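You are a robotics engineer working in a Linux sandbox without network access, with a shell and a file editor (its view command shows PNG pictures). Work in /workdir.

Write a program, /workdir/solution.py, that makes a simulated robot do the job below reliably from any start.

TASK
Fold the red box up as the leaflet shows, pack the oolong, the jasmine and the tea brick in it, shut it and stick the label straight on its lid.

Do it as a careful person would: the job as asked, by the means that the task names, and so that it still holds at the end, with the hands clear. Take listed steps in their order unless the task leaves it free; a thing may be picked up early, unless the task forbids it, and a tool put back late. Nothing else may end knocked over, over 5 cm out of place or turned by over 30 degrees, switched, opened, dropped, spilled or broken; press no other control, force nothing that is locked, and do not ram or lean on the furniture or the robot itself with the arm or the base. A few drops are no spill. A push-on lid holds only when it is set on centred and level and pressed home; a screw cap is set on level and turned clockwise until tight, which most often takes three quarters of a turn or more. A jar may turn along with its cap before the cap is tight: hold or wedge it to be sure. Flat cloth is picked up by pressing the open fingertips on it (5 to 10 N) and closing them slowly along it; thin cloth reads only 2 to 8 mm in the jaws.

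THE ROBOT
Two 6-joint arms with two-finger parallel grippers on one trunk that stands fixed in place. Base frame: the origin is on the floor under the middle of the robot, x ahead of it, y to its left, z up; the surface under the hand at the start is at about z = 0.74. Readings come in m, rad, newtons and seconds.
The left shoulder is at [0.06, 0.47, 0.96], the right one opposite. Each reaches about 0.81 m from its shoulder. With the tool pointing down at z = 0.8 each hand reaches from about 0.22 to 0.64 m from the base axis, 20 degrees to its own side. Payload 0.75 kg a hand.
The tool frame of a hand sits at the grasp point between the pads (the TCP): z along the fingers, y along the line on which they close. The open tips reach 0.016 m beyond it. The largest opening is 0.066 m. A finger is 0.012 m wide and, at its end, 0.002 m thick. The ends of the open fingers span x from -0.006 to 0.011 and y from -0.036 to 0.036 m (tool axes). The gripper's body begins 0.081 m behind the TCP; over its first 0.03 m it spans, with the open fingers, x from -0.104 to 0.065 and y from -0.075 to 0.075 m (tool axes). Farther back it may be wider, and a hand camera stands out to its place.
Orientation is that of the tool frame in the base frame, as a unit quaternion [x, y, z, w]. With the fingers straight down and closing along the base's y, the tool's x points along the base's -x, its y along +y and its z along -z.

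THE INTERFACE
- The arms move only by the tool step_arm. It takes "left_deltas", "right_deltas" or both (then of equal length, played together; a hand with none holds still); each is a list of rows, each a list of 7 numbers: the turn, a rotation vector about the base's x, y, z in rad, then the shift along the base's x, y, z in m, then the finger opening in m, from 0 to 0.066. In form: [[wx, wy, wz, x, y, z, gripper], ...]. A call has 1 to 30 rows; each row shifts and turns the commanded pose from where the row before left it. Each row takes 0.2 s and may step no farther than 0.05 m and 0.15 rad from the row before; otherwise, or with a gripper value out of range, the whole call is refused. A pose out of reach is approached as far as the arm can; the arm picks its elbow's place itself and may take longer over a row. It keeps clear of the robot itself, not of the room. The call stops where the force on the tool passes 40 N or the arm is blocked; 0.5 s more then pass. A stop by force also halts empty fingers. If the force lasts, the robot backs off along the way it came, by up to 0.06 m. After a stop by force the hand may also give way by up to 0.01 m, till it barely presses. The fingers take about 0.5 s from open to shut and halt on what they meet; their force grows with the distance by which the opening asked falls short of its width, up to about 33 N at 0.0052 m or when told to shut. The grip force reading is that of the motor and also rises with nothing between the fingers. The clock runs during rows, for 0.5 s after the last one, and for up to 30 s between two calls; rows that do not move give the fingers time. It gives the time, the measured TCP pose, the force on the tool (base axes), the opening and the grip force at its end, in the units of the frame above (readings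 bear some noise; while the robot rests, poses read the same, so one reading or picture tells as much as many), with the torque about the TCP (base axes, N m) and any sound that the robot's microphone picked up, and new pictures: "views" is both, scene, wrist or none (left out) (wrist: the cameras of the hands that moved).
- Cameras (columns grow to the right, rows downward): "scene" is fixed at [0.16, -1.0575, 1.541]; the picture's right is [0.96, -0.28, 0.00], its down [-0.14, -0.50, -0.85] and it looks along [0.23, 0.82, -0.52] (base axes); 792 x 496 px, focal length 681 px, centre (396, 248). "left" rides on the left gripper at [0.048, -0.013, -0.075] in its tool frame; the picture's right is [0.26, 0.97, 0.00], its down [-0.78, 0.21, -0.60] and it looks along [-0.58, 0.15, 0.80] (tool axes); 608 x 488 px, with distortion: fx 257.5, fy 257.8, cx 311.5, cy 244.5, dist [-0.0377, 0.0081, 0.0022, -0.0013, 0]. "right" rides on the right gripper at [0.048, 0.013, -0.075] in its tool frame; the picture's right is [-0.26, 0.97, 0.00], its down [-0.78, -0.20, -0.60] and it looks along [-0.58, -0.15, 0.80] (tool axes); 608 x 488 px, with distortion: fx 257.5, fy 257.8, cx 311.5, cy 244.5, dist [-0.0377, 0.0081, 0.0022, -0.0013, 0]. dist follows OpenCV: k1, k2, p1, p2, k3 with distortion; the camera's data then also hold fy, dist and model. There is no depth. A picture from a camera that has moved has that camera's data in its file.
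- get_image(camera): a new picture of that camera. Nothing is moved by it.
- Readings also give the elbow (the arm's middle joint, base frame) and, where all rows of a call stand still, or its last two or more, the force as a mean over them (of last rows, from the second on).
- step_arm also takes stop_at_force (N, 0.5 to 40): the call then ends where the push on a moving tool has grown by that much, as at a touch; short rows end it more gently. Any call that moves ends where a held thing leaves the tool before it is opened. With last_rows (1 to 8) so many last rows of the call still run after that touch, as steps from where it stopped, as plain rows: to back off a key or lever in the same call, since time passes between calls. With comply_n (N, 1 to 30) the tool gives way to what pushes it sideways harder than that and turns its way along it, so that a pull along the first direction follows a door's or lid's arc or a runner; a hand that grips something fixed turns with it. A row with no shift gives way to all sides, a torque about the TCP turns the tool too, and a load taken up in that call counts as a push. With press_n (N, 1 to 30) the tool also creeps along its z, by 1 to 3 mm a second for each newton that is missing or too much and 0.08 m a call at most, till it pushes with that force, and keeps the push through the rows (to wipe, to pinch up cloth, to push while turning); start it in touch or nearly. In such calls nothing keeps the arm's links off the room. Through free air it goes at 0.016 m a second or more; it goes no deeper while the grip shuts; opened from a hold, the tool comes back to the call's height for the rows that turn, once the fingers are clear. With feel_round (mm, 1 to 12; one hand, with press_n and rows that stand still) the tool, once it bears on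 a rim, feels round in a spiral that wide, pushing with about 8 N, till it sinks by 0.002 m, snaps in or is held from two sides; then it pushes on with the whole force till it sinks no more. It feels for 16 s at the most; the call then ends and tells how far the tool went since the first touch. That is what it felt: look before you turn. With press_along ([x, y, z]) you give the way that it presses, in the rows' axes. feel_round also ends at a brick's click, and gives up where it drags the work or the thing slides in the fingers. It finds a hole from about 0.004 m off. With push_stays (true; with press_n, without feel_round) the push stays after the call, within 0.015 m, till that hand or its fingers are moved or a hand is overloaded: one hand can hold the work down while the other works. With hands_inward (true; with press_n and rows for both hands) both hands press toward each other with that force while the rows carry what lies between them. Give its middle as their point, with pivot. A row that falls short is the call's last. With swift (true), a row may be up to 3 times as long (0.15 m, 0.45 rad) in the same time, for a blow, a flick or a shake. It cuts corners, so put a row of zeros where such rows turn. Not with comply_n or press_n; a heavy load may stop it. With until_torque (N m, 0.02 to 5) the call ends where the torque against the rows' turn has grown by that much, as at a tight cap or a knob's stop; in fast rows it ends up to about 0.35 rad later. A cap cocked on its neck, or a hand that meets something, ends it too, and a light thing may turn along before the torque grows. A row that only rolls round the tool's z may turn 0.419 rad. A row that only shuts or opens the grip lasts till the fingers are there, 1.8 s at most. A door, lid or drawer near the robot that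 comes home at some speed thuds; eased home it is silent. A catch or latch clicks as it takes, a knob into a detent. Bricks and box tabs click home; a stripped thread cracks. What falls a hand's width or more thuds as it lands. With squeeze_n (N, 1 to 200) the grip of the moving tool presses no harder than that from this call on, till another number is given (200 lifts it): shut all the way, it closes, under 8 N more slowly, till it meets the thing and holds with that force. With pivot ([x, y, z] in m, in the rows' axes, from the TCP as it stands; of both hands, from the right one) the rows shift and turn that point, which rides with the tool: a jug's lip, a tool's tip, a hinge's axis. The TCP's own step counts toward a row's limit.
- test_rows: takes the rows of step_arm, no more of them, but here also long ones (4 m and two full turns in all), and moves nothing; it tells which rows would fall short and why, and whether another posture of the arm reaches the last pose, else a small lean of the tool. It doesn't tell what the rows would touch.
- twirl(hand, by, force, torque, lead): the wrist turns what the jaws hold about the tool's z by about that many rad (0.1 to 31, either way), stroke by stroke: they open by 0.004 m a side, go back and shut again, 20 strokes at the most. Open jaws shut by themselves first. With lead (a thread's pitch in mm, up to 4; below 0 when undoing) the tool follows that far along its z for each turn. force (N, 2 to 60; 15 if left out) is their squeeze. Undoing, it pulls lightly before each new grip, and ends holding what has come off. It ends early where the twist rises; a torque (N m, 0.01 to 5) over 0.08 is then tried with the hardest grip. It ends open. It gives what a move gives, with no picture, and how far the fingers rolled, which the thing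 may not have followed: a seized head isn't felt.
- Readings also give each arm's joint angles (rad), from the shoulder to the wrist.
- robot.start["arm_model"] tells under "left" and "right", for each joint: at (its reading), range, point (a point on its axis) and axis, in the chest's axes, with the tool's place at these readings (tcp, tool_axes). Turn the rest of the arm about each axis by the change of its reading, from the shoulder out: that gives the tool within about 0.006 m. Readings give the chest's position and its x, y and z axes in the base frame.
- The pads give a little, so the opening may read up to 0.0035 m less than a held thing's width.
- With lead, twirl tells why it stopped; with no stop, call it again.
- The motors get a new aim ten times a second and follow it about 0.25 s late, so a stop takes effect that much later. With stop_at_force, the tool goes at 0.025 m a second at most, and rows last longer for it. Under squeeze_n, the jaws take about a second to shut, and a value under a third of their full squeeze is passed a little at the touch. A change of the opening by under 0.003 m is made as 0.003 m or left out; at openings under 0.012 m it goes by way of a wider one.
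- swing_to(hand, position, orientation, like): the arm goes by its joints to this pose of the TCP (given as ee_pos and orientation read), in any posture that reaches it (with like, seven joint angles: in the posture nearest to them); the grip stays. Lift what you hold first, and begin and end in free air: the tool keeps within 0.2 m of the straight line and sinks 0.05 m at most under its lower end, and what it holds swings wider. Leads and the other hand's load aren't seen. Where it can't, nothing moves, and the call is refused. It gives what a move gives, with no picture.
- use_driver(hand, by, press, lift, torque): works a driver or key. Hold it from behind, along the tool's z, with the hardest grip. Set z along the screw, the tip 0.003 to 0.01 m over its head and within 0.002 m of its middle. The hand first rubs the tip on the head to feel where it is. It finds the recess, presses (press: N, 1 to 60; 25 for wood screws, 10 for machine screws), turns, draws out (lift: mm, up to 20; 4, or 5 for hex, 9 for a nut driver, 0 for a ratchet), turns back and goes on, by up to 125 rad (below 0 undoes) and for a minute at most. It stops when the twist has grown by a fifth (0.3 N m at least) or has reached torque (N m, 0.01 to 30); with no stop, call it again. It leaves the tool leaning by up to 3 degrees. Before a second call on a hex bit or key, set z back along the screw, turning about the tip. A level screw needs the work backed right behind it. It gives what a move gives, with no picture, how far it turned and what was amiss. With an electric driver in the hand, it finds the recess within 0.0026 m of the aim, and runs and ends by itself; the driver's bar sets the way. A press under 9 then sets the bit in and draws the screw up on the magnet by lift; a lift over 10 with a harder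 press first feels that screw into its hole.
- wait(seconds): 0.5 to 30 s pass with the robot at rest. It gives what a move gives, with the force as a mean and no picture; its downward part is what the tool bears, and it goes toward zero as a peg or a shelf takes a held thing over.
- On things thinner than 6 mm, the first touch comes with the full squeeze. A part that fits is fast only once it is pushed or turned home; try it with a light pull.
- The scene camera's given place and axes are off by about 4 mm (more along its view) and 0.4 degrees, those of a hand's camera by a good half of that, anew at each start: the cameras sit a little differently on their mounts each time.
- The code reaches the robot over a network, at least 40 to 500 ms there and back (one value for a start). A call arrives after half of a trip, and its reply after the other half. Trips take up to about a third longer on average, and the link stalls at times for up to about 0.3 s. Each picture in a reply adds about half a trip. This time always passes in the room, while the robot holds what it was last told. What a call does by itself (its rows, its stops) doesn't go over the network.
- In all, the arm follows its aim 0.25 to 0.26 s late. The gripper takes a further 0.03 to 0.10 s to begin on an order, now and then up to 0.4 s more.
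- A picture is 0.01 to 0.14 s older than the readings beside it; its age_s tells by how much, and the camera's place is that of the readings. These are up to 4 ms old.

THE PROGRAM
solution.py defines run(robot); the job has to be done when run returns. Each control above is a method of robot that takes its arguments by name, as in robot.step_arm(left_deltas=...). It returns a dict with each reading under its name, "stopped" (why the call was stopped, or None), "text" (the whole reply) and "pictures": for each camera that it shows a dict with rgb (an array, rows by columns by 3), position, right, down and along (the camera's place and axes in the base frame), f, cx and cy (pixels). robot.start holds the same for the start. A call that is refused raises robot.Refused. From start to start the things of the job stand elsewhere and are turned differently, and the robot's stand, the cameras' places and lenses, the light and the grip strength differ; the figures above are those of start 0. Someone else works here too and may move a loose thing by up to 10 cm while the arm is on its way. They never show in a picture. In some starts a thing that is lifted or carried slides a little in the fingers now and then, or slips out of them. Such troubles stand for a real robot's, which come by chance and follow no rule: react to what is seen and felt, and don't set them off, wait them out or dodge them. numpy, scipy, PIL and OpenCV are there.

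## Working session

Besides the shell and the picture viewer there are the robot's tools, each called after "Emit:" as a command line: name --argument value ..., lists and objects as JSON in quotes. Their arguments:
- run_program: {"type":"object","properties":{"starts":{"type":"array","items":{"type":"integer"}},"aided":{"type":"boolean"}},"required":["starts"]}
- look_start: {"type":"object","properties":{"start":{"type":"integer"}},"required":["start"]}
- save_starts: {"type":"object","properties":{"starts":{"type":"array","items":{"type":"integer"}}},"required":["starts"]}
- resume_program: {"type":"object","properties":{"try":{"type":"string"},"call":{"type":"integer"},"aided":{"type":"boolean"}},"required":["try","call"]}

Start 0 reads:
t: 0.0
left_ee_pos: [0.3163, 0.1598, 1.0667]
left_orientation: [0.0, 1.0, 0.005, -0.003]
left_wrist_force: [-0.1, 0.5, 1.3]
left_ft_torque: [0.03, 0.02, -0.01]
left_gripper_width: 0.066
left_finger_force: 0.0
left_joint angles: [0.88, 0.157, 0.0, 1.349, 0.0, 1.649, 0.88]
left_elbow: [0.1269, 0.3878, 1.2468]
right_ee_pos: [0.3422, -0.0897, 1.0346]
right_orientation: [0.0, 1.0, -0.004, -0.003]
right_wrist_force: [0.5, 1.2, 0.5]
right_ft_torque: [-0.01, -0.02, -0.01]
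right_gripper_width: 0.066
right_finger_force: 0.1
right_joint angles: [0.932, 0.421, 0.0, 1.068, 0.0, 1.665, 0.93]
right_elbow: [0.1648, -0.3279, 1.21]
chest position: [-0.0, 0.0001, 0.96]
chest axes: [[1.0, 0.0, 0.0], [0.0, 1.0, 0.0], [0.0, 0.0, 1.0]]
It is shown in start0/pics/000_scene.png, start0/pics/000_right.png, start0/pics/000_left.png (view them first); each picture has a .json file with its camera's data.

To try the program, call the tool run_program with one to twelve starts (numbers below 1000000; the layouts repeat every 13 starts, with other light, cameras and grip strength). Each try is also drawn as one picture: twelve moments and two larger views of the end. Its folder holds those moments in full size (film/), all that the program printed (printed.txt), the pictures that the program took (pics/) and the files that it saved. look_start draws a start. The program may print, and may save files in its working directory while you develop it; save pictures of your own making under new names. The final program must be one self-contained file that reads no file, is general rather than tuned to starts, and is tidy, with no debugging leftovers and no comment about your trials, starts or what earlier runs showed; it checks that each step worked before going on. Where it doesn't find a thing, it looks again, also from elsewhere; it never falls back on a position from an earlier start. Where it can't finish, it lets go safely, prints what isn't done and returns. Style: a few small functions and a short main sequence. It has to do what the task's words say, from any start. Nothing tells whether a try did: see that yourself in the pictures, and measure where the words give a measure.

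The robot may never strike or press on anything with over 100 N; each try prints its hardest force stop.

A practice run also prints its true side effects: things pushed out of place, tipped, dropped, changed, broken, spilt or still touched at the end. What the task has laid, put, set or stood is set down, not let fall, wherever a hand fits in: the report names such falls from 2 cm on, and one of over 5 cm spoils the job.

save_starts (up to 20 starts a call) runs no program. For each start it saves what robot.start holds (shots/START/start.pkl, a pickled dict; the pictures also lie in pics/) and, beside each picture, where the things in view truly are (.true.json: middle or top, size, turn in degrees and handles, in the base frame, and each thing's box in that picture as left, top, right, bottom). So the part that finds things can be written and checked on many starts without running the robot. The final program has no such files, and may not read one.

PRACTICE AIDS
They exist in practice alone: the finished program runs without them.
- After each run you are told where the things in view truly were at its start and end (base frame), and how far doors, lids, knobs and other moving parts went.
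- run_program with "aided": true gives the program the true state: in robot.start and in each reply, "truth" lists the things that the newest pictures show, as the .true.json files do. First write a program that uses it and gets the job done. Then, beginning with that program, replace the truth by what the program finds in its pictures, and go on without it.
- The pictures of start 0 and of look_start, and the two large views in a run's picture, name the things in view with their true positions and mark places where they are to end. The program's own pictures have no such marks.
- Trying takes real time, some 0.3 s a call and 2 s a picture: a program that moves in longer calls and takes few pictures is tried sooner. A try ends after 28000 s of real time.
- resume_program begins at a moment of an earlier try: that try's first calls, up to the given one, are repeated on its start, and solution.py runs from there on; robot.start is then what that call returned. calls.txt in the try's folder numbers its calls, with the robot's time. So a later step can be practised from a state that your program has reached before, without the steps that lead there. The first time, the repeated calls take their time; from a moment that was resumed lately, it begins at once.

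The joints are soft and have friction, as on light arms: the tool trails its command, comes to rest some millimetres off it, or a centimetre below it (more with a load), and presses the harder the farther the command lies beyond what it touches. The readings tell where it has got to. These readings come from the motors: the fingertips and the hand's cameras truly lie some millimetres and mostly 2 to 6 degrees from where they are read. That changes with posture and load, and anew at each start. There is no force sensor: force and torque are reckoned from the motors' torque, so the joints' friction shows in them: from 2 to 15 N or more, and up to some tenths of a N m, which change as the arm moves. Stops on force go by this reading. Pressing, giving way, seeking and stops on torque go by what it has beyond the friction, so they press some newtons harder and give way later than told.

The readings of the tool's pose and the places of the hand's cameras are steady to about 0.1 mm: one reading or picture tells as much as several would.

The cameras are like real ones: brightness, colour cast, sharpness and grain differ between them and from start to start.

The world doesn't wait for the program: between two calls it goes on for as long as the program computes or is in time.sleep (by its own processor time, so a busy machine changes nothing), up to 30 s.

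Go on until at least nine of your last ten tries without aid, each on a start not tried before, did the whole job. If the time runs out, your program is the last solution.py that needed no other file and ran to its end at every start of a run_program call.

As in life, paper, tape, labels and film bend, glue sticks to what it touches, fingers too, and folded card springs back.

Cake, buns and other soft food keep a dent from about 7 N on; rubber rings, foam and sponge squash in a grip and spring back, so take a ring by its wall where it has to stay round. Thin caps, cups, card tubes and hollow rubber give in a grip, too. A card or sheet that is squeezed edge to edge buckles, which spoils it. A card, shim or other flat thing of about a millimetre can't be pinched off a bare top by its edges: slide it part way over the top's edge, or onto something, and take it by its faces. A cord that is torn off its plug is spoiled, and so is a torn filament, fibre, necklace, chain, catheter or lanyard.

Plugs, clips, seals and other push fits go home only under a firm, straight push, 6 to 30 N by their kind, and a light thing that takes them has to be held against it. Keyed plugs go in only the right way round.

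```bash
cd /workdir; ls -laR . | head -50; cat start0/pics/*.json; nproc; free -g; python3 -c "import cv2, scipy, numpy; print(cv2.__version__, scipy.__version__, numpy.__version__)"; pip list 2>/dev/null
```

```text
.:
total 16
drwxr-xr-x  4 agent agent 4096 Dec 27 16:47 .
drwxr-xr-x 22 root  root  4096 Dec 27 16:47 ..
drwxr-xr-x  2 agent agent 4096 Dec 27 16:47 pics
drwxr-xr-x  3 agent agent 4096 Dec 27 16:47 start0

./pics:
total 8
drwxr-xr-x 2 agent agent 4096 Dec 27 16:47 .
drwxr-xr-x 4 agent agent 4096 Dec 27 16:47 ..

./start0:
total 12
drwxr-xr-x 3 agent agent 4096 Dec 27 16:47 .
drwxr-xr-x 4 agent agent 4096 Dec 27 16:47 ..
drwxr-xr-x 2 agent agent 4096 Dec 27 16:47 pics

./start0/pics:
total 1368
drwxr-xr-x 2 agent agent   4096 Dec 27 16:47 .
drwxr-xr-x 3 agent agent   4096 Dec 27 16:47 ..
-rw-r--r-- 1 agent agent    277 Jan  1  1970 000_left.json
-rw-r--r-- 1 agent agent 379808 Jan  1  1970 000_left.png
-rw-r--r-- 1 agent agent    279 Jan  1  1970 000_right.json
-rw-r--r-- 1 agent agent 368275 Jan  1  1970 000_right.png
-rw-r--r-- 1 agent agent    195 Jan  1  1970 000_scene.json
-rw-r--r-- 1 agent agent 628304 Jan  1  1970 000_scene.png
{"position": [0.2691, 0.1471, 1.1425], "right": [-0.2565, 0.9664, 0.0119], "down": [0.7805, 0.1997, 0.5924], "along": [0.5702, 0.1613, -0.8056], "f": 257.5, "cx": 311.5, "cy": 244.5, "fy": 257.8, "dist": [-0.0377, 0.0081, 0.0022, -0.0013, 0], "model": "radial", "age_s": 0.127}{"position": [0.2929, -0.0759, 1.1092], "right": [0.2539, 0.9672, -0.0101], "down": [0.7803, -0.1986, 0.5931], "along": [0.5715, -0.1585, -0.8052], "f": 257.5, "cx": 311.5, "cy": 244.5, "fy": 257.8, "dist": [-0.0377, 0.0081, 0.0022, -0.0013, 0], "model": "radial", "age_s": 0.11}{"position": [0.16, -1.0575, 1.541], "right": [0.9613, -0.2756, 0.0], "down":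 [-0.1443, -0.5034, -0.8519], "along": [0.2348, 0.819, -0.5236], "f": 681.4, "cx": 396.0, "cy": 248.0, "age_s": 0.134}2
               total        used        free      shared  buff/cache   available
Mem:               3           0           3           0           0           3
Swap:              0           0           0
4.12.0 1.16.1 2.3.5
```

View /workdir/start0/pics/000_scene.png

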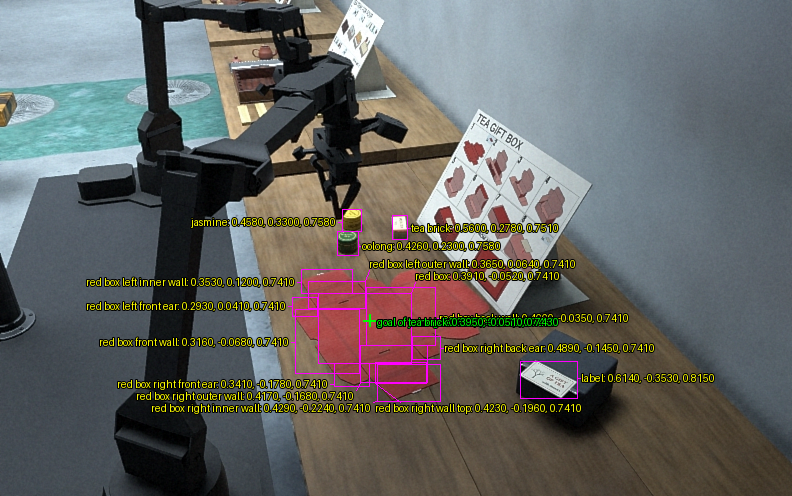

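View /workdir/start0/pics/000_right.png

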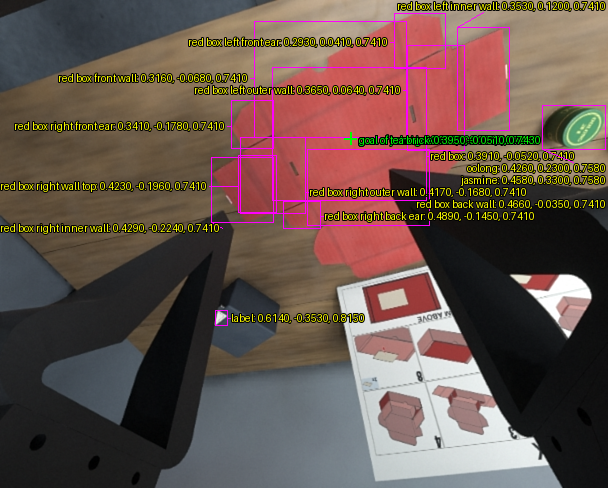

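View /workdir/start0/pics/000_left.png

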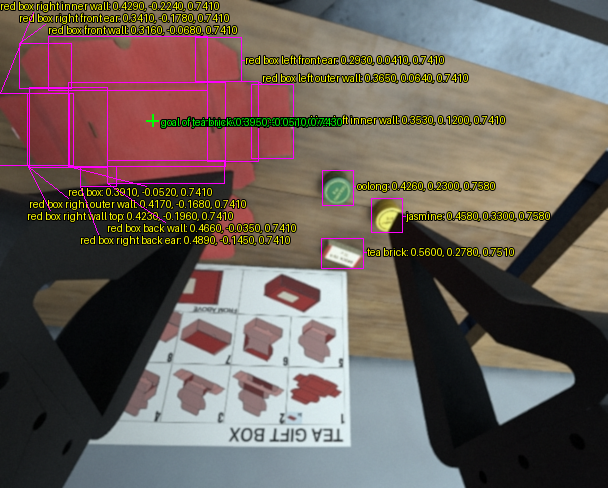

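Emit:
save_starts --starts '[0,1,2,3,4,5,6,7,8,9,10,11,12]'

```text
shots/0: start.pkl, pics/000_scene.true.json, pics/000_right.true.json, pics/000_left.true.json
shots/1: start.pkl, pics/000_scene.true.json, pics/000_right.true.json, pics/000_left.true.json
shots/2: start.pkl, pics/000_scene.true.json, pics/000_right.true.json, pics/000_left.true.json
shots/3: start.pkl, pics/000_scene.true.json, pics/000_right.true.json, pics/000_left.true.json
shots/4: start.pkl, pics/000_scene.true.json, pics/000_right.true.json, pics/000_left.true.json
shots/5: start.pkl, pics/000_scene.true.json, pics/000_right.true.json, pics/000_left.true.json
shots/6: start.pkl, pics/000_scene.true.json, pics/000_right.true.json, pics/000_left.true.json
shots/7: start.pkl, pics/000_scene.true.json, pics/000_right.true.json, pics/000_left.true.json
shots/8: start.pkl, pics/000_scene.true.json, pics/000_right.true.json, pics/000_left.true.json
shots/9: start.pkl, pics/000_scene.true.json, pics/000_right.true.json, pics/000_left.true.json
shots/10: start.pkl, pics/000_scene.true.json, pics/000_right.true.json, pics/000_left.true.json
shots/11: start.pkl, pics/000_scene.true.json, pics/000_right.true.json, pics/000_left.true.json
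shots/12: start.pkl, pics/000_scene.true.json, pics/000_right.true.json, pics/000_left.true.json
```

Emit:
look_start --start 1

```text
t: 0.0
left_ee_pos: [0.365, 0.2044, 1.0272]
left_orientation: [0.0, 1.0, 0.003, -0.005]
left_wrist_force: [0.2, 0.4, 0.0]
left_ft_torque: [-0.05, 0.01, 0.0]
left_gripper_width: 0.066
left_finger_force: 0.1
left_joint angles: [0.716, 0.162, 0.0, 1.473, 0.002, 1.517, 0.714]
left_elbow: [0.1409, 0.3999, 1.2461]
right_ee_pos: [0.2868, -0.0441, 1.0525]
right_orientation: [-0.002, 1.0, -0.005, -0.004]
right_wrist_force: [0.4, -0.1, 0.8]
right_ft_torque: [0.04, -0.03, -0.01]
right_gripper_width: 0.066
right_finger_force: 0.0
right_joint angles: [1.082, 0.473, 0.0, 0.922, 0.002, 1.759, 1.079]
right_elbow: [0.149, -0.3029, 1.2001]
chest position: [0.0, 0.0002, 0.96]
chest axes: [[1.0, 0.0, 0.0], [0.0, 1.0, 0.0], [0.0, 0.0, 1.0]]
pictures: runs/002_start1/pics/000_scene.png, runs/002_start1/pics/000_right.png, runs/002_start1/pics/000_left.png
```

```bash
cd /workdir; ls -R shots/0; cat shots/0/pics/000_scene.true.json; echo; python3 -c "
import pickle
d=pickle.load(open('shots/0/start.pkl','rb'))
for k,v in d.items():
    if k!='pictures': print(k, ':', v)
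print(d['pictures'].keys())
"
```

```text
shots/0:
pics
start.pkl

shots/0/pics:
000_left.json
000_left.png
000_left.true.json
000_right.json
000_right.png
000_right.true.json
000_scene.json
000_scene.png
000_scene.true.json
{"time_s": 0.0, "things": [{"name": "red box", "centre": [0.391, -0.052, 0.741], "size": [0.186, 0.103, 0.003], "yaw": -78.0, "tilt": 0, "foot_top_z": [0.74, 0.743], "box": [318, 293, 411, 363]}, {"name": "oolong", "centre": [0.426, 0.23, 0.758], "size": [0.046, 0.046, 0.036], "yaw": -20.0, "tilt": 0, "foot_top_z": [0.74, 0.776], "box": [337, 231, 358, 255]}, {"name": "red box inside", "top": [0.395, -0.051, 0.743], "size": [0.142, 0.076], "yaw": -78.0}, {"name": "jasmine", "centre": [0.458, 0.33, 0.758], "size": [0.046, 0.046, 0.036], "yaw": -70.0, "tilt": 0, "foot_top_z": [0.74, 0.776], "box": [342, 209, 361, 231]}, {"name": "tea brick", "centre": [0.56, 0.278, 0.751], "size": [0.076, 0.032, 0.022], "yaw": -103.0, "tilt": 0, "foot_top_z": [0.74, 0.762], "box": [392, 215, 407, 239]}, {"name": "label", "centre": [0.614, -0.353, 0.815], "size": [0.074, 0.046, 0.0], "yaw": -59.0, "tilt": 0, "foot_top_z": [0.815, 0.816], "box": [520, 361, 577, 398]}, {"name": "red box front wall", "centre": [0.316, -0.068, 0.741], "moves": "turns", "axis": [-0.22, 0.98, 0.0], "pivot": [0.341, -0.063, 0.741], "now": 0.0, "shut_open": [90.0, 0.0], "box": [295, 309, 359, 373]}, {"name": "red box right front ear", "centre": [0.341, -0.178, 0.741], "handles": [[0.349, -0.194, 0.741]], "moves": "turns", "axis": [-0.98, -0.22, 0.0], "pivot": [0.334, -0.156, 0.741], "now": -0.0, "shut_open": [90.0, 0.0], "box": [334, 363, 369, 386]}, {"name": "red box right outer wall", "centre": [0.417, -0.168, 0.741], "moves": "turns", "axis": [-0.98, -0.22, 0.0], "pivot": [0.411, -0.143, 0.741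], "now": -0.0, "shut_open": [90.0, 0.0], "box": [360, 345, 427, 382]}, {"name": "red box right wall top", "centre": [0.423, -0.196, 0.741], "moves": "turns", "axis": [-0.98, -0.22, 0.0], "pivot": [0.422, -0.193, 0.741], "now": -0.0, "shut_open": [90.0, 0.0], "box": [375, 362, 426, 383]}, {"name": "red box back wall", "centre": [0.466, -0.035, 0.741], "moves": "turns", "axis": [0.22, -0.98, 0.0], "pivot": [0.441, -0.041, 0.741], "now": -0.0, "shut_open": [90.0, 0.0], "box": [366, 287, 435, 345]}, {"name": "red box left front ear", "centre": [0.293, 0.041, 0.741], "handles": [[0.293, 0.059, 0.741]], "moves": "turns", "axis": [0.98, 0.22, 0.0], "pivot": [0.296, 0.019, 0.741], "now": -0.0, "shut_open": [90.0, 0.0], "box": [292, 297, 317, 316]}, {"name": "red box left inner wall", "centre": [0.353, 0.12, 0.741], "handles": [[0.349, 0.137, 0.741]], "moves": "turns", "axis": [0.98, 0.22, 0.0], "pivot": [0.358, 0.096, 0.741], "now": 0.0, "shut_open": [90.0, 0.0], "box": [301, 269, 352, 293]}, {"name": "red box right back ear", "centre": [0.489, -0.145, 0.741], "handles": [[0.489, -0.163, 0.741]], "moves": "turns", "axis": [-0.98, -0.22, 0.0], "pivot": [0.486, -0.123, 0.741], "now": 0.0, "shut_open": [90.0, 0.0], "box": [412, 336, 440, 359]}, {"name": "red box right inner wall", "centre": [0.429, -0.224, 0.741], "handles": [[0.433, -0.241, 0.741]], "moves": "turns", "axis": [-0.98, -0.22, 0.0], "pivot": [0.424, -0.199, 0.741], "now": 0.0, "shut_open": [90.0, 0.0], "box": [377, 364, 440, 401]}, {"name": "red box left outer wall", "centre": [0.365, 0.064, 0.741], "moves": "turns", "axis": [0.98, 0.22, 0.0], "pivot": [0.371, 0.039, 0.741], "now": -0.0, "shut_open": [90.0, 0.0], "box": [308, 281, 365, 308]}]}
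stopped : None
text : t: 0.0
left_ee_pos: [0.3163, 0.1598, 1.0667]
left_orientation: [0.0, 1.0, 0.005, -0.003]
left_wrist_force: [-0.1, 0.5, 1.3]
left_ft_torque: [0.03, 0.02, -0.01]
left_gripper_width: 0.066
left_finger_force: 0.0
left_joint angles: [0.88, 0.157, 0.0, 1.349, 0.0, 1.649, 0.88]
left_elbow: [0.1269, 0.3878, 1.2468]
right_ee_pos: [0.3422, -0.0897, 1.0346]
right_orientation: [0.0, 1.0, -0.004, -0.003]
right_wrist_force: [0.5, 1.2, 0.5]
right_ft_torque: [-0.01, -0.02, -0.01]
right_gripper_width: 0.066
right_finger_force: 0.1
right_joint angles: [0.932, 0.421, 0.0, 1.068, 0.0, 1.665, 0.93]
right_elbow: [0.1648, -0.3279, 1.21]
chest position: [-0.0, 0.0001, 0.96]
chest axes: [[1.0, 0.0, 0.0], [0.0, 1.0, 0.0], [0.0, 0.0, 1.0]]
t : 0.0
left_ee_pos : [0.3163, 0.1598, 1.0667]
left_orientation : [0.0, 1.0, 0.005, -0.003]
left_wrist_force : [-0.1, 0.5, 1.3]
left_ft_torque : [0.03, 0.02, -0.01]
left_gripper_width : 0.066
left_finger_force : 0.0
left_joint angles : [0.88, 0.157, 0.0, 1.349, 0.0, 1.649, 0.88]
left_elbow : [0.1269, 0.3878, 1.2468]
right_ee_pos : [0.3422, -0.0897, 1.0346]
right_orientation : [0.0, 1.0, -0.004, -0.003]
right_wrist_force : [0.5, 1.2, 0.5]
right_ft_torque : [-0.01, -0.02, -0.01]
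right_gripper_width : 0.066
right_finger_force : 0.1
right_joint angles : [0.932, 0.421, 0.0, 1.068, 0.0, 1.665, 0.93]
right_elbow : [0.1648, -0.3279, 1.21]
chest position : [-0.0, 0.0001, 0.96]
chest axes : [[1.0, 0.0, 0.0], [0.0, 1.0, 0.0], [0.0, 0.0, 1.0]]
arm_model : {'left': {'at': [0.88052, 0.1576, 0.0, 1.34862, 0.0, 1.64881, 0.87912], 'range': [[-3.05433, 3.05433], [-1.81514, 1.22173], [0.0, 0.0], [0.03491, 3.10669], [-3.05433, 3.05433], [-1.8326, 2.19911], [-3.05433, 3.05433]], 'point': [[0.06, 0.47, -0.048], [0.06, 0.47, 0.0], [0.06, 0.47, 0.0], [0.1274, 0.3884, 0.2869], [0.2545, 0.2345, 0.2999], [0.3181, 0.1575, 0.3063], [0.3172, 0.1586, 0.2016]], 'axis': [[0.0, 0.0, -1.0], [0.771, 0.6368, 0.0], [0.0, 0.0, 0.0], [0.771, 0.6368, 0.0], [-0.6355, 0.7694, -0.0646], [0.771, 0.6368, 0.0], [0.0085, -0.0103, 0.9999]], 'slides': [False, False, False, False, False, False, False], 'tcp': [0.3165, 0.1596, 0.1066], 'tool_axes': [[-1.0, 0.0004, 0.0077], [0.0005, 0.9999, 0.0103], [-0.0077, 0.0103, -0.9999]]}, 'right': {'at': [0.93235, 0.4201, 0.0, 1.06849, 0.0007, 1.66452, 0.93096], 'range': [[-3.05433, 3.05433], [-1.81514, 1.22173], [0.0, 0.0], [0.03491, 3.10669], [-3.05433, 3.05433], [-1.8326, 2.19911], [-3.05433, 3.05433]], 'point': [[0.06, -0.47, -0.0481], [0.06, -0.47, 0.0], [0.06, -0.47, 0.0], [0.1653, -0.3281, 0.2496], [0.2841, -0.168, 0.2661], [0.3435, -0.088, 0.2743], [0.3427, -0.0889, 0.1695]], 'axis': [[0.0, 0.0, 1.0], [-0.8031, 0.5959, 0.0], [0.0, 0.0, 0.0], [-0.8031, 0.5959, 0.0], [0.5939, 0.8004, 0.0822], [-0.8031, 0.5958, 0.0007], [-0.0074, -0.0088, -0.9999]], 'slides': [False, False, False, False, False, False, False], 'tcp': [0.3421, -0.0897, 0.0746], 'tool_axes': [[-1.0, -0.0007, 0.0066], [-0.0008, 1.0, -0.0088], [-0.0066, -0.0088, -0.9999]]}}
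dict_keys(['scene', 'right', 'left'])
```

View /workdir/shots/0/pics/000_scene.png

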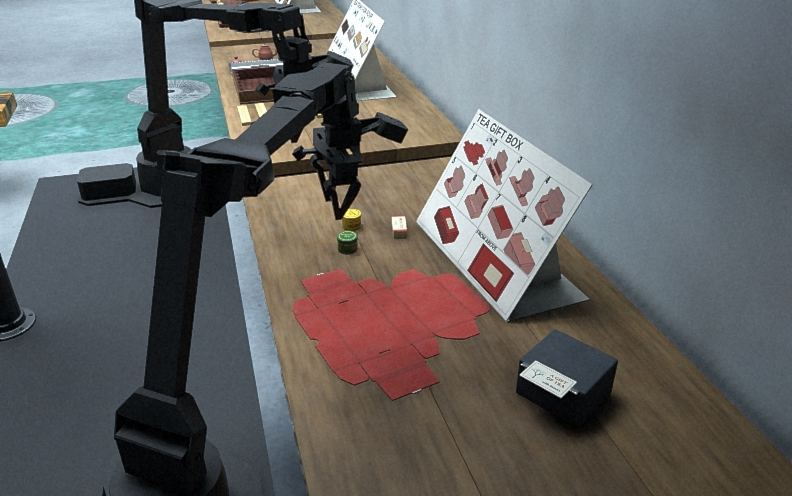

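View /workdir/runs/002_start1/pics/000_scene.png

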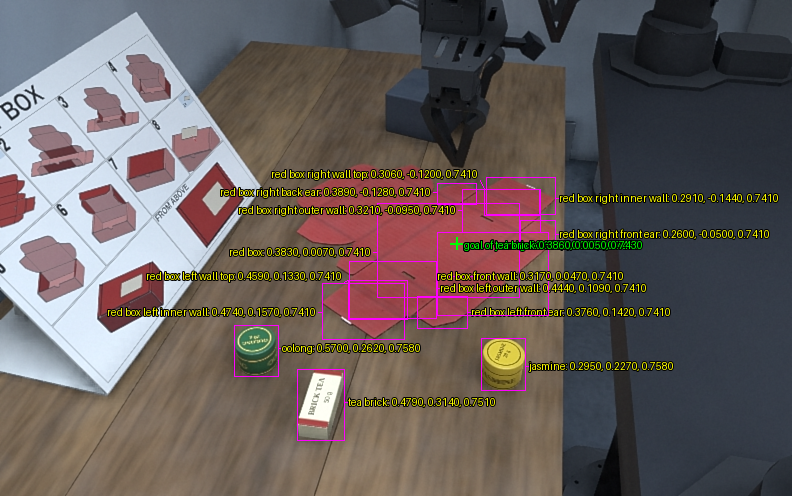

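```bash
cd /workdir; mkdir -p v; cat > mont.py <<'E'
import cv2,sys,numpy as np
def mont(files,out,cols=3,scale=1.0,labels=None):
    ims=[cv2.imread(f) if isinstance(f,str) else f for f in files]
    ims=[cv2.resize(i,None,fx=scale,fy=scale,interpolation=cv2.INTER_AREA if scale<1 else cv2.INTER_CUBIC) for i in ims]
    h=max(i.shape[0] for i in ims); w=max(i.shape[1] for i in ims)
    rows=(len(ims)+cols-1)//cols
    M=np.zeros((rows*h,cols*w,3),np.uint8)
    for k,i in enumerate(ims):
        M[k//cols*h:k//cols*h+i.shape[0],k%cols*w:k%cols*w+i.shape[1]]=i
        t=labels[k] if labels else (files[k][-22:] if isinstance(files[k],str) else str(k))
        cv2.putText(M,t,(k%cols*w+4,k//cols*h+14),0,0.45,(0,255,255),1)
    cv2.imwrite(out,M)
if __name__=='__main__':
    mont(sys.argv[4:],sys.argv[1],int(sys.argv[2]),float(sys.argv[3]))
E
python3 mont.py v/scenes.png 3 0.7 shots/{1,2,3,4,5,6,7,8,9,10,11,12}/pics/000_scene.png
python3 - <<'E'
import json,pickle
for s in range(13):
    T={}
    for c in ['scene','left','right']:
        for t in json.load(open(f'shots/{s}/pics/000_{c}.true.json'))['things']: T[t['name']]=t
    cam=json.load(open(f'shots/{s}/pics/000_scene.json'))
    print(s,'cam',cam['position'],cam['f'])
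    for n,t in T.items():
        if 'moves' not in t: print('   ',n,t.get('centre',t.get('top')),t['size'],t['yaw'])
    print('   ',[n[8:] for n,t in T.items() if 'moves' in t and not any(k in n for k in ['ear','wall'])])
E
```

```text
0 cam [0.16, -1.0575, 1.541] 681.4
    red box [0.391, -0.052, 0.741] [0.186, 0.103, 0.003] -78.0
    oolong [0.426, 0.23, 0.758] [0.046, 0.046, 0.036] -20.0
    red box inside [0.395, -0.051, 0.743] [0.142, 0.076] -78.0
    jasmine [0.458, 0.33, 0.758] [0.046, 0.046, 0.036] -70.0
    tea brick [0.56, 0.278, 0.751] [0.076, 0.032, 0.022] -103.0
    label [0.614, -0.353, 0.815] [0.074, 0.046, 0.0] -59.0
    []
1 cam [0.3163, 0.7592, 1.3332] 681.4
    red box [0.383, 0.007, 0.741] [0.186, 0.103, 0.003] -121.0
    oolong [0.57, 0.262, 0.758] [0.046, 0.046, 0.036] 23.0
    red box inside [0.386, 0.005, 0.743] [0.142, 0.076] -121.0
    jasmine [0.295, 0.227, 0.758] [0.046, 0.046, 0.036] -103.0
    tea brick [0.479, 0.314, 0.751] [0.076, 0.032, 0.022] -87.0
    label [0.41, -0.326, 0.815] [0.074, 0.046, 0.0] -105.0
    []
2 cam [0.1142, 0.6396, 1.6163] 588.9
    red box [0.394, 0.049, 0.741] [0.186, 0.103, 0.003] -100.0
    oolong [0.266, 0.235, 0.758] [0.046, 0.046, 0.036] 122.0
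    red box inside [0.398, 0.048, 0.743] [0.142, 0.076] -100.0
    jasmine [0.618, 0.382, 0.758] [0.046, 0.046, 0.036] 112.0
    tea brick [0.508, 0.286, 0.751] [0.076, 0.032, 0.022] 75.0
    label [0.549, -0.314, 0.815] [0.074, 0.046, 0.0] -105.0
    []
3 cam [0.0939, 0.8409, 1.8466] 662.8
    red box [0.354, 0.047, 0.741] [0.186, 0.103, 0.003] -114.0
    oolong [0.264, 0.317, 0.758] [0.046, 0.046, 0.036] 71.0
    red box inside [0.358, 0.045, 0.743] [0.142, 0.076] -114.0
    jasmine [0.382, 0.312, 0.758] [0.046, 0.046, 0.036] 47.0
    tea brick [0.524, 0.263, 0.751] [0.076, 0.032, 0.022] 8.0
    label [0.46, -0.384, 0.815] [0.074, 0.046, 0.0] -61.0
    []
4 cam [0.379, -0.5982, 1.5995] 520.1
    red box [0.365, 0.028, 0.741] [0.186, 0.103, 0.003] -94.0
    oolong [0.645, 0.185, 0.758] [0.046, 0.046, 0.036] -96.0
    red box inside [0.369, 0.027, 0.743] [0.142, 0.076] -94.0
    jasmine [0.603, 0.337, 0.758] [0.046, 0.046, 0.036] -38.0
    tea brick [0.442, 0.259, 0.751] [0.076, 0.032, 0.022] 72.0
    label [0.486, -0.348, 0.815] [0.074, 0.046, 0.0] -104.0
    ['left lid wing']
5 cam [0.2632, -0.7809, 1.3542] 556.5
    red box [0.554, -0.016, 0.741] [0.186, 0.103, 0.003] 90.0
    oolong [0.499, 0.287, 0.758] [0.046, 0.046, 0.036] -98.0
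    red box inside [0.55, -0.016, 0.743] [0.142, 0.076] 90.0
    jasmine [0.47, 0.379, 0.758] [0.046, 0.046, 0.036] -46.0
    tea brick [0.354, 0.27, 0.751] [0.076, 0.032, 0.022] 40.0
    label [0.411, -0.364, 0.815] [0.074, 0.046, 0.0] -83.0
    ['left lid wing', 'tuck flap', 'lid', 'right lid wing']
6 cam [0.2975, -0.7988, 1.3492] 584.2
    red box [0.486, 0.125, 0.741] [0.186, 0.103, 0.003] 113.0
    oolong [0.626, 0.215, 0.758] [0.046, 0.046, 0.036] -151.0
    red box inside [0.483, 0.124, 0.743] [0.142, 0.076] 113.0
    jasmine [0.415, 0.274, 0.761] [0.046, 0.046, 0.036] -95.0
    tea brick [0.704, 0.207, 0.751] [0.076, 0.032, 0.022] -73.0
    label [0.545, -0.382, 0.815] [0.074, 0.046, 0.0] -57.0
    ['left lid wing', 'right lid wing', 'tuck flap', 'lid']
7 cam [-0.1269, -0.5845, 1.861] 681.4
    red box [0.358, -0.025, 0.741] [0.186, 0.103, 0.003] -88.0
    oolong [0.382, 0.275, 0.758] [0.046, 0.046, 0.036] -54.0
    red box inside [0.362, -0.025, 0.743] [0.142, 0.076] -88.0
    jasmine [0.301, 0.354, 0.758] [0.046, 0.046, 0.036] 36.0
    tea brick [0.54, 0.345, 0.751] [0.076, 0.032, 0.022] 130.0
    label [0.579, -0.317, 0.815] [0.074, 0.046, 0.0] -82.0
    ['lid']
8 cam [0.0541, -0.0512, 2.135] 681.4
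    red box [0.363, -0.003, 0.741] [0.186, 0.103, 0.003] -110.0
    oolong [0.508, 0.218, 0.758] [0.046, 0.046, 0.036] 58.0
    red box inside [0.366, -0.004, 0.743] [0.142, 0.076] -110.0
    jasmine [0.321, 0.251, 0.758] [0.046, 0.046, 0.036] -99.0
    tea brick [0.6, 0.332, 0.751] [0.076, 0.032, 0.022] -95.0
    label [0.375, -0.329, 0.815] [0.074, 0.046, 0.0] -101.0
    ['right lid wing', 'lid']
9 cam [-0.2766, 0.4751, 1.8068] 681.4
    red box [0.361, 0.004, 0.741] [0.186, 0.103, 0.003] -82.0
    oolong [0.596, 0.235, 0.758] [0.046, 0.046, 0.036] 51.0
    red box inside [0.365, 0.005, 0.743] [0.142, 0.076] -82.0
    jasmine [0.428, 0.216, 0.758] [0.046, 0.046, 0.036] -179.0
    tea brick [0.387, 0.296, 0.751] [0.076, 0.032, 0.022] -46.0
    label [0.458, -0.344, 0.815] [0.074, 0.046, 0.0] -102.0
    ['left lid wing']
10 cam [-0.1087, -0.6703, 1.8732] 681.4
    red box [0.317, 0.039, 0.741] [0.186, 0.103, 0.003] -82.0
    oolong [0.376, 0.299, 0.758] [0.046, 0.046, 0.036] -39.0
    red box inside [0.321, 0.039, 0.743] [0.142, 0.076] -82.0
    jasmine [0.383, 0.223, 0.758] [0.046, 0.046, 0.036] -168.0
    tea brick [0.476, 0.272, 0.751] [0.076, 0.032, 0.022] -153.0
    label [0.469, -0.386, 0.815] [0.074, 0.046, 0.0] -66.0
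    ['right lid wing']
11 cam [0.1583, -0.7749, 1.3772] 665.9
    red box [0.38, -0.067, 0.741] [0.186, 0.103, 0.003] 26.0
    oolong [0.306, 0.324, 0.758] [0.046, 0.046, 0.036] 20.0
    red box inside [0.379, -0.064, 0.743] [0.142, 0.076] 26.0
    jasmine [0.475, 0.331, 0.758] [0.046, 0.046, 0.036] 146.0
    tea brick [0.558, 0.226, 0.751] [0.076, 0.032, 0.022] -18.0
    label [0.585, -0.353, 0.815] [0.074, 0.046, 0.0] -51.0
    ['lid', 'tuck flap']
12 cam [-0.2561, -0.6715, 1.8533] 681.4
    red box [0.42, -0.083, 0.741] [0.186, 0.103, 0.003] -19.0
    oolong [0.26, 0.246, 0.758] [0.046, 0.046, 0.036] -57.0
    red box inside [0.421, -0.079, 0.743] [0.142, 0.076] -19.0
    jasmine [0.515, 0.357, 0.758] [0.046, 0.046, 0.036] -169.0
    tea brick [0.478, 0.233, 0.751] [0.076, 0.032, 0.022] 32.0
    label [0.432, -0.377, 0.815] [0.074, 0.046, 0.0] -62.0
    ['tuck flap', 'left lid wing', 'lid']
```

View /workdir/v/scenes.png

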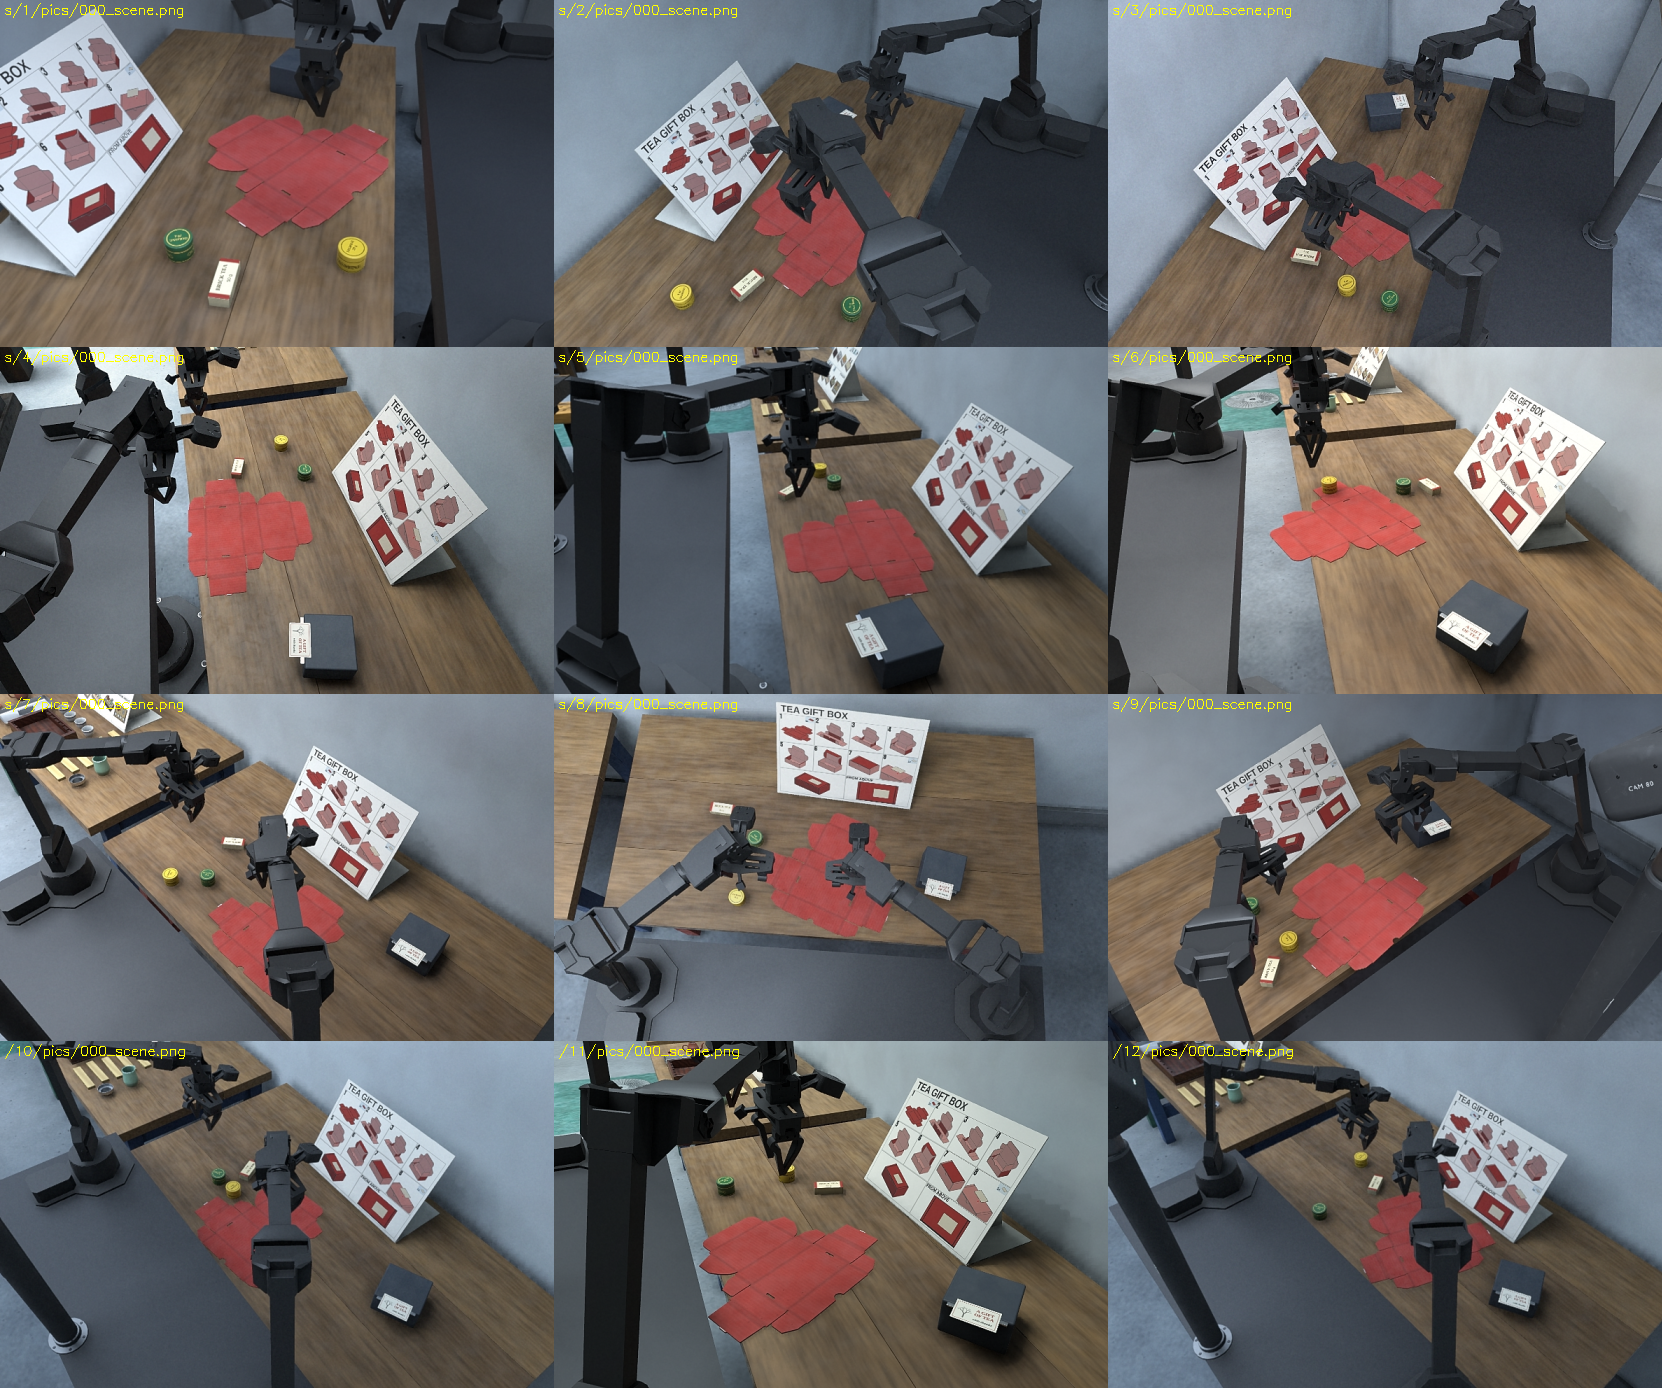

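```bash
cd /workdir; python3 - <<'E'
import json,pickle,numpy as np
from collections import defaultdict
A=defaultdict(list)
for s in range(13):
    T={}
    for c in ['scene','left','right']:
        for t in json.load(open(f'shots/{s}/pics/000_{c}.true.json'))['things']: T[t['name']]=t
    b=T['red box']; c=np.array(b['centre']); 
    # refine yaw
    y=np.radians(b['yaw'])
    if 'red box left inner wall' in T and 'red box right inner wall' in T:
        d=np.array(T['red box right inner wall']['handles'][0])-np.array(T['red box left inner wall']['handles'][0]); y=np.arctan2(d[1],d[0])
    R=np.array([[np.cos(y),-np.sin(y),0],[np.sin(y),np.cos(y),0],[0,0,1]])
    for n,t in T.items():
        if 'moves' in t:
            A[n].append(np.r_[(np.array(t['centre'])-c)@R,(np.array(t['pivot'])-c)@R,np.array(t['axis'])@R/1000,(np.array(t.get('handles',[[np.nan]*3])[0])-c)@R, np.array(t['shut_open'])/1000,t['now']/1000]*1000)
np.set_printoptions(precision=1,suppress=True,linewidth=200)
for n,v in sorted(A.items()): print(f'{n:28s}',len(v),np.mean(v,0))
E
python3 - <<'E'
import cv2
for s,c in [(8,'scene'),(4,'scene'),(1,'scene')]:
    i=cv2.imread(f'/workdir/shots/{s}/pics/000_{c}.png'); print(i.shape)
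i=cv2.imread('/workdir/shots/1/pics/000_scene.png')
cv2.imwrite('/workdir/v/a.png',cv2.resize(i[0:400,0:600],None,fx=2.7,fy=2.7,interpolation=cv2.INTER_CUBIC))
E
```

```text
red box back wall            7 [ 0.  77.1  0.   0.  51.3  0.   1.   0.   0.   nan  nan  nan 90.   0.   0. ]
red box front wall           9 [  0.2 -76.9   0.    0.1 -51.6   0.   -1.   -0.    0.    nan   nan   nan  90.    0.    0. ]
red box left back ear        7 [-112.2   75.7    0.   -89.9   77.8    0.    -0.     1.     0.  -129.4   71.7    0.    90.     0.     0. ]
red box left front ear       8 [-111.8  -75.9    0.   -89.3  -78.     0.    -0.     1.     0.  -129.   -72.     0.    90.     0.     0. ]
red box left inner wall      9 [-175.8   -0.2    0.  -150.9   -0.1    0.    -0.     1.     0.  -193.    -0.1    0.    90.     0.     0. ]
red box left lid wing        5 [ -99.9  153.     0.   -81.8  150.7    0.     0.     1.     0.  -115.7  164.1    0.    90.     0.     0. ]
red box left outer wall      11 [-118.9   -0.3    0.   -93.2   -0.2    0.    -0.     1.     0.     nan    nan    nan   90.     0.     0. ]
red box left wall top        9 [-147.7   -0.1    0.  -143.9   -0.2    0.    -0.     1.     0.     nan    nan    nan   90.     0.     0. ]
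red box lid                  6 [  0.  152.3   0.    0.1 102.1   0.    1.    0.    0.    nan   nan   nan  90.    0.    0. ]
red box right back ear       9 [112.3  75.4   0.   90.1  77.5   0.    0.   -1.    0.  129.6  71.5   0.   90.    0.    0. ]
red box right front ear      10 [112.3 -75.9   0.   89.9 -77.9   0.    0.   -1.    0.  129.7 -71.8   0.   90.    0.    0. ]
red box right inner wall     11 [176.2  -0.3   0.  151.1  -0.2   0.    0.   -1.    0.  193.4  -0.3   0.   90.    0.    0. ]
red box right lid wing       4 [101.2 152.7   0.   82.7 150.2   0.   -0.   -1.    0.  116.8 163.7   0.   90.    0.    0. ]
red box right outer wall     11 [119.1   0.    0.   93.5  -0.2   0.    0.   -1.    0.    nan   nan   nan  90.    0.    0. ]
red box right wall top       10 [148.1  -0.1   0.  144.6  -0.3   0.    0.   -1.    0.    nan   nan   nan  90.    0.    0. ]
red box tuck flap            4 [  0.6 224.    0.   -0.1 202.    0.    1.    0.    0.    0.1 238.4   0.   90.    0.    0. ]
(496, 792, 3)
(496, 792, 3)
(496, 792, 3)
```

View /workdir/v/a.png

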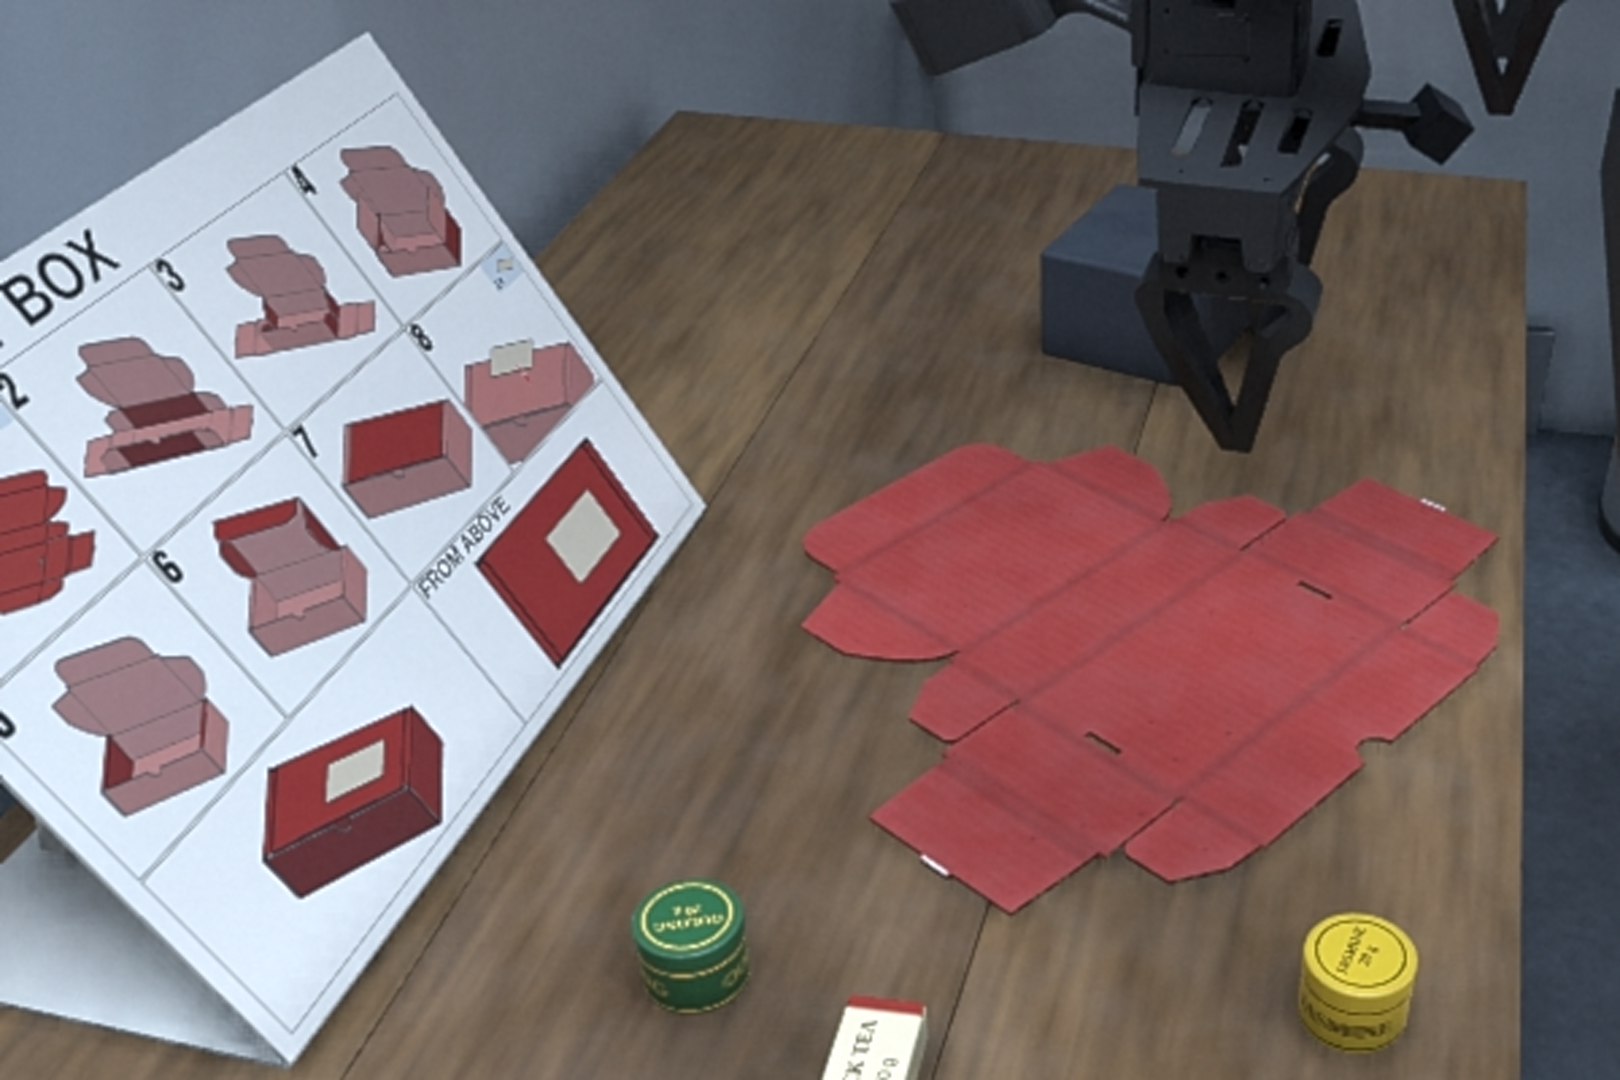

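```bash
cd /workdir; cat > solution.py <<'E'
import numpy as np, time
from scipy.spatial.transform import Rotation as Rot
np.set_printoptions(precision=4,suppress=True,linewidth=200)
def frame(z,x):
    z=np.array(z,float); z/=np.linalg.norm(z); x=np.array(x,float); x-=z*(x@z); x/=np.linalg.norm(x)
    return np.c_[x,np.cross(z,x),z]
def run(robot):
    st={'r':robot.start}
    print([a for a in dir(robot) if not a.startswith('_')])
    def pose(h): return np.array(st['r'][h+'_ee_pos']),Rot.from_quat(st['r'][h+'_orientation']).as_matrix()
    def go(h,p,R,g=0.066,views='none',**k):
        p0,R0=pose(h); w=Rot.from_matrix(R@R0.T).as_rotvec(); d=np.array(p)-p0
        n=int(max(1,np.ceil(np.linalg.norm(w)/0.14),np.ceil(np.linalg.norm(d)/0.03)))
        t=time.time()
        r=robot.step_arm(**{h+'_deltas':[list(w/n)+list(d/n)+[g]]*n},views=views,**k); st['r']=r
        p1,R1=pose(h)
        print(h,'n',n,'t',r['t'],'real',round(time.time()-t,2),'err',p1-p,Rot.from_matrix(R1@R.T).as_rotvec(),r['stopped'],r[h+'_wrist_force'])
        return r
    r=go('left',[0.42,0.12,0.98],frame([1,-0.3,-0.15],[0,0,-1]),views='both'); print(r['text']); print(r.keys())
    for i in range(3):
        r=robot.step_arm(left_deltas=[[0,0,0,0,0,0,0.066]],views='none'); st['r']=r; print(r['t'],r['left_ee_pos'],r['left_orientation'],r['left_wrist_force'])
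    for i in range(4):
        r=robot.step_arm(left_deltas=[[0,0,0,0,0,0.002,0.066]],views='none'); st['r']=r; print(r['t'],r['left_ee_pos'],r['left_orientation'],r['left_wrist_force'])
    for i in range(6):
        r=robot.step_arm(left_deltas=[[0,0,0,0,0,-0.002,0.066]],views='none'); st['r']=r; print(r['t'],r['left_ee_pos'],r['left_orientation'],r['left_wrist_force'])
    go('right',[0.3,-0.25,0.95],frame([0,0,-1],[-1,0,0]))
    go('left',[0.60,0.08,0.93],frame([1,-0.1,-1.1],[0,0,-1]),views='wrist')
    go('left',[0.55,0.08,0.96],frame([1,-0.1,-1.1],[0,0,-1]),views='wrist')
    go('left',[0.33,0.08,0.93],frame([0,-1,-0.5],[0,0,-1]),views='none')
    go('right',[0.33,-0.08,0.88],frame([0,0,-1],[-1,0,0]),views='none')
    robot.get_image(camera='left')
    go('right',[0.33,-0.10,0.88],frame([0,0,-1],[0,-1,0]),views='none')
    robot.get_image(camera='left')
    go('right',[0.33,-0.10,0.88],frame([0,0,-1],[0,-1,0]),g=0,views='wrist')
    r=robot.get_image(camera='left'); print(r.keys()); print(r['text'])
    print(robot.test_rows(right_deltas=[[0,0,0,0.3,0.3,-0.1,0]])['text'])
E
```

```text
(no output)
```

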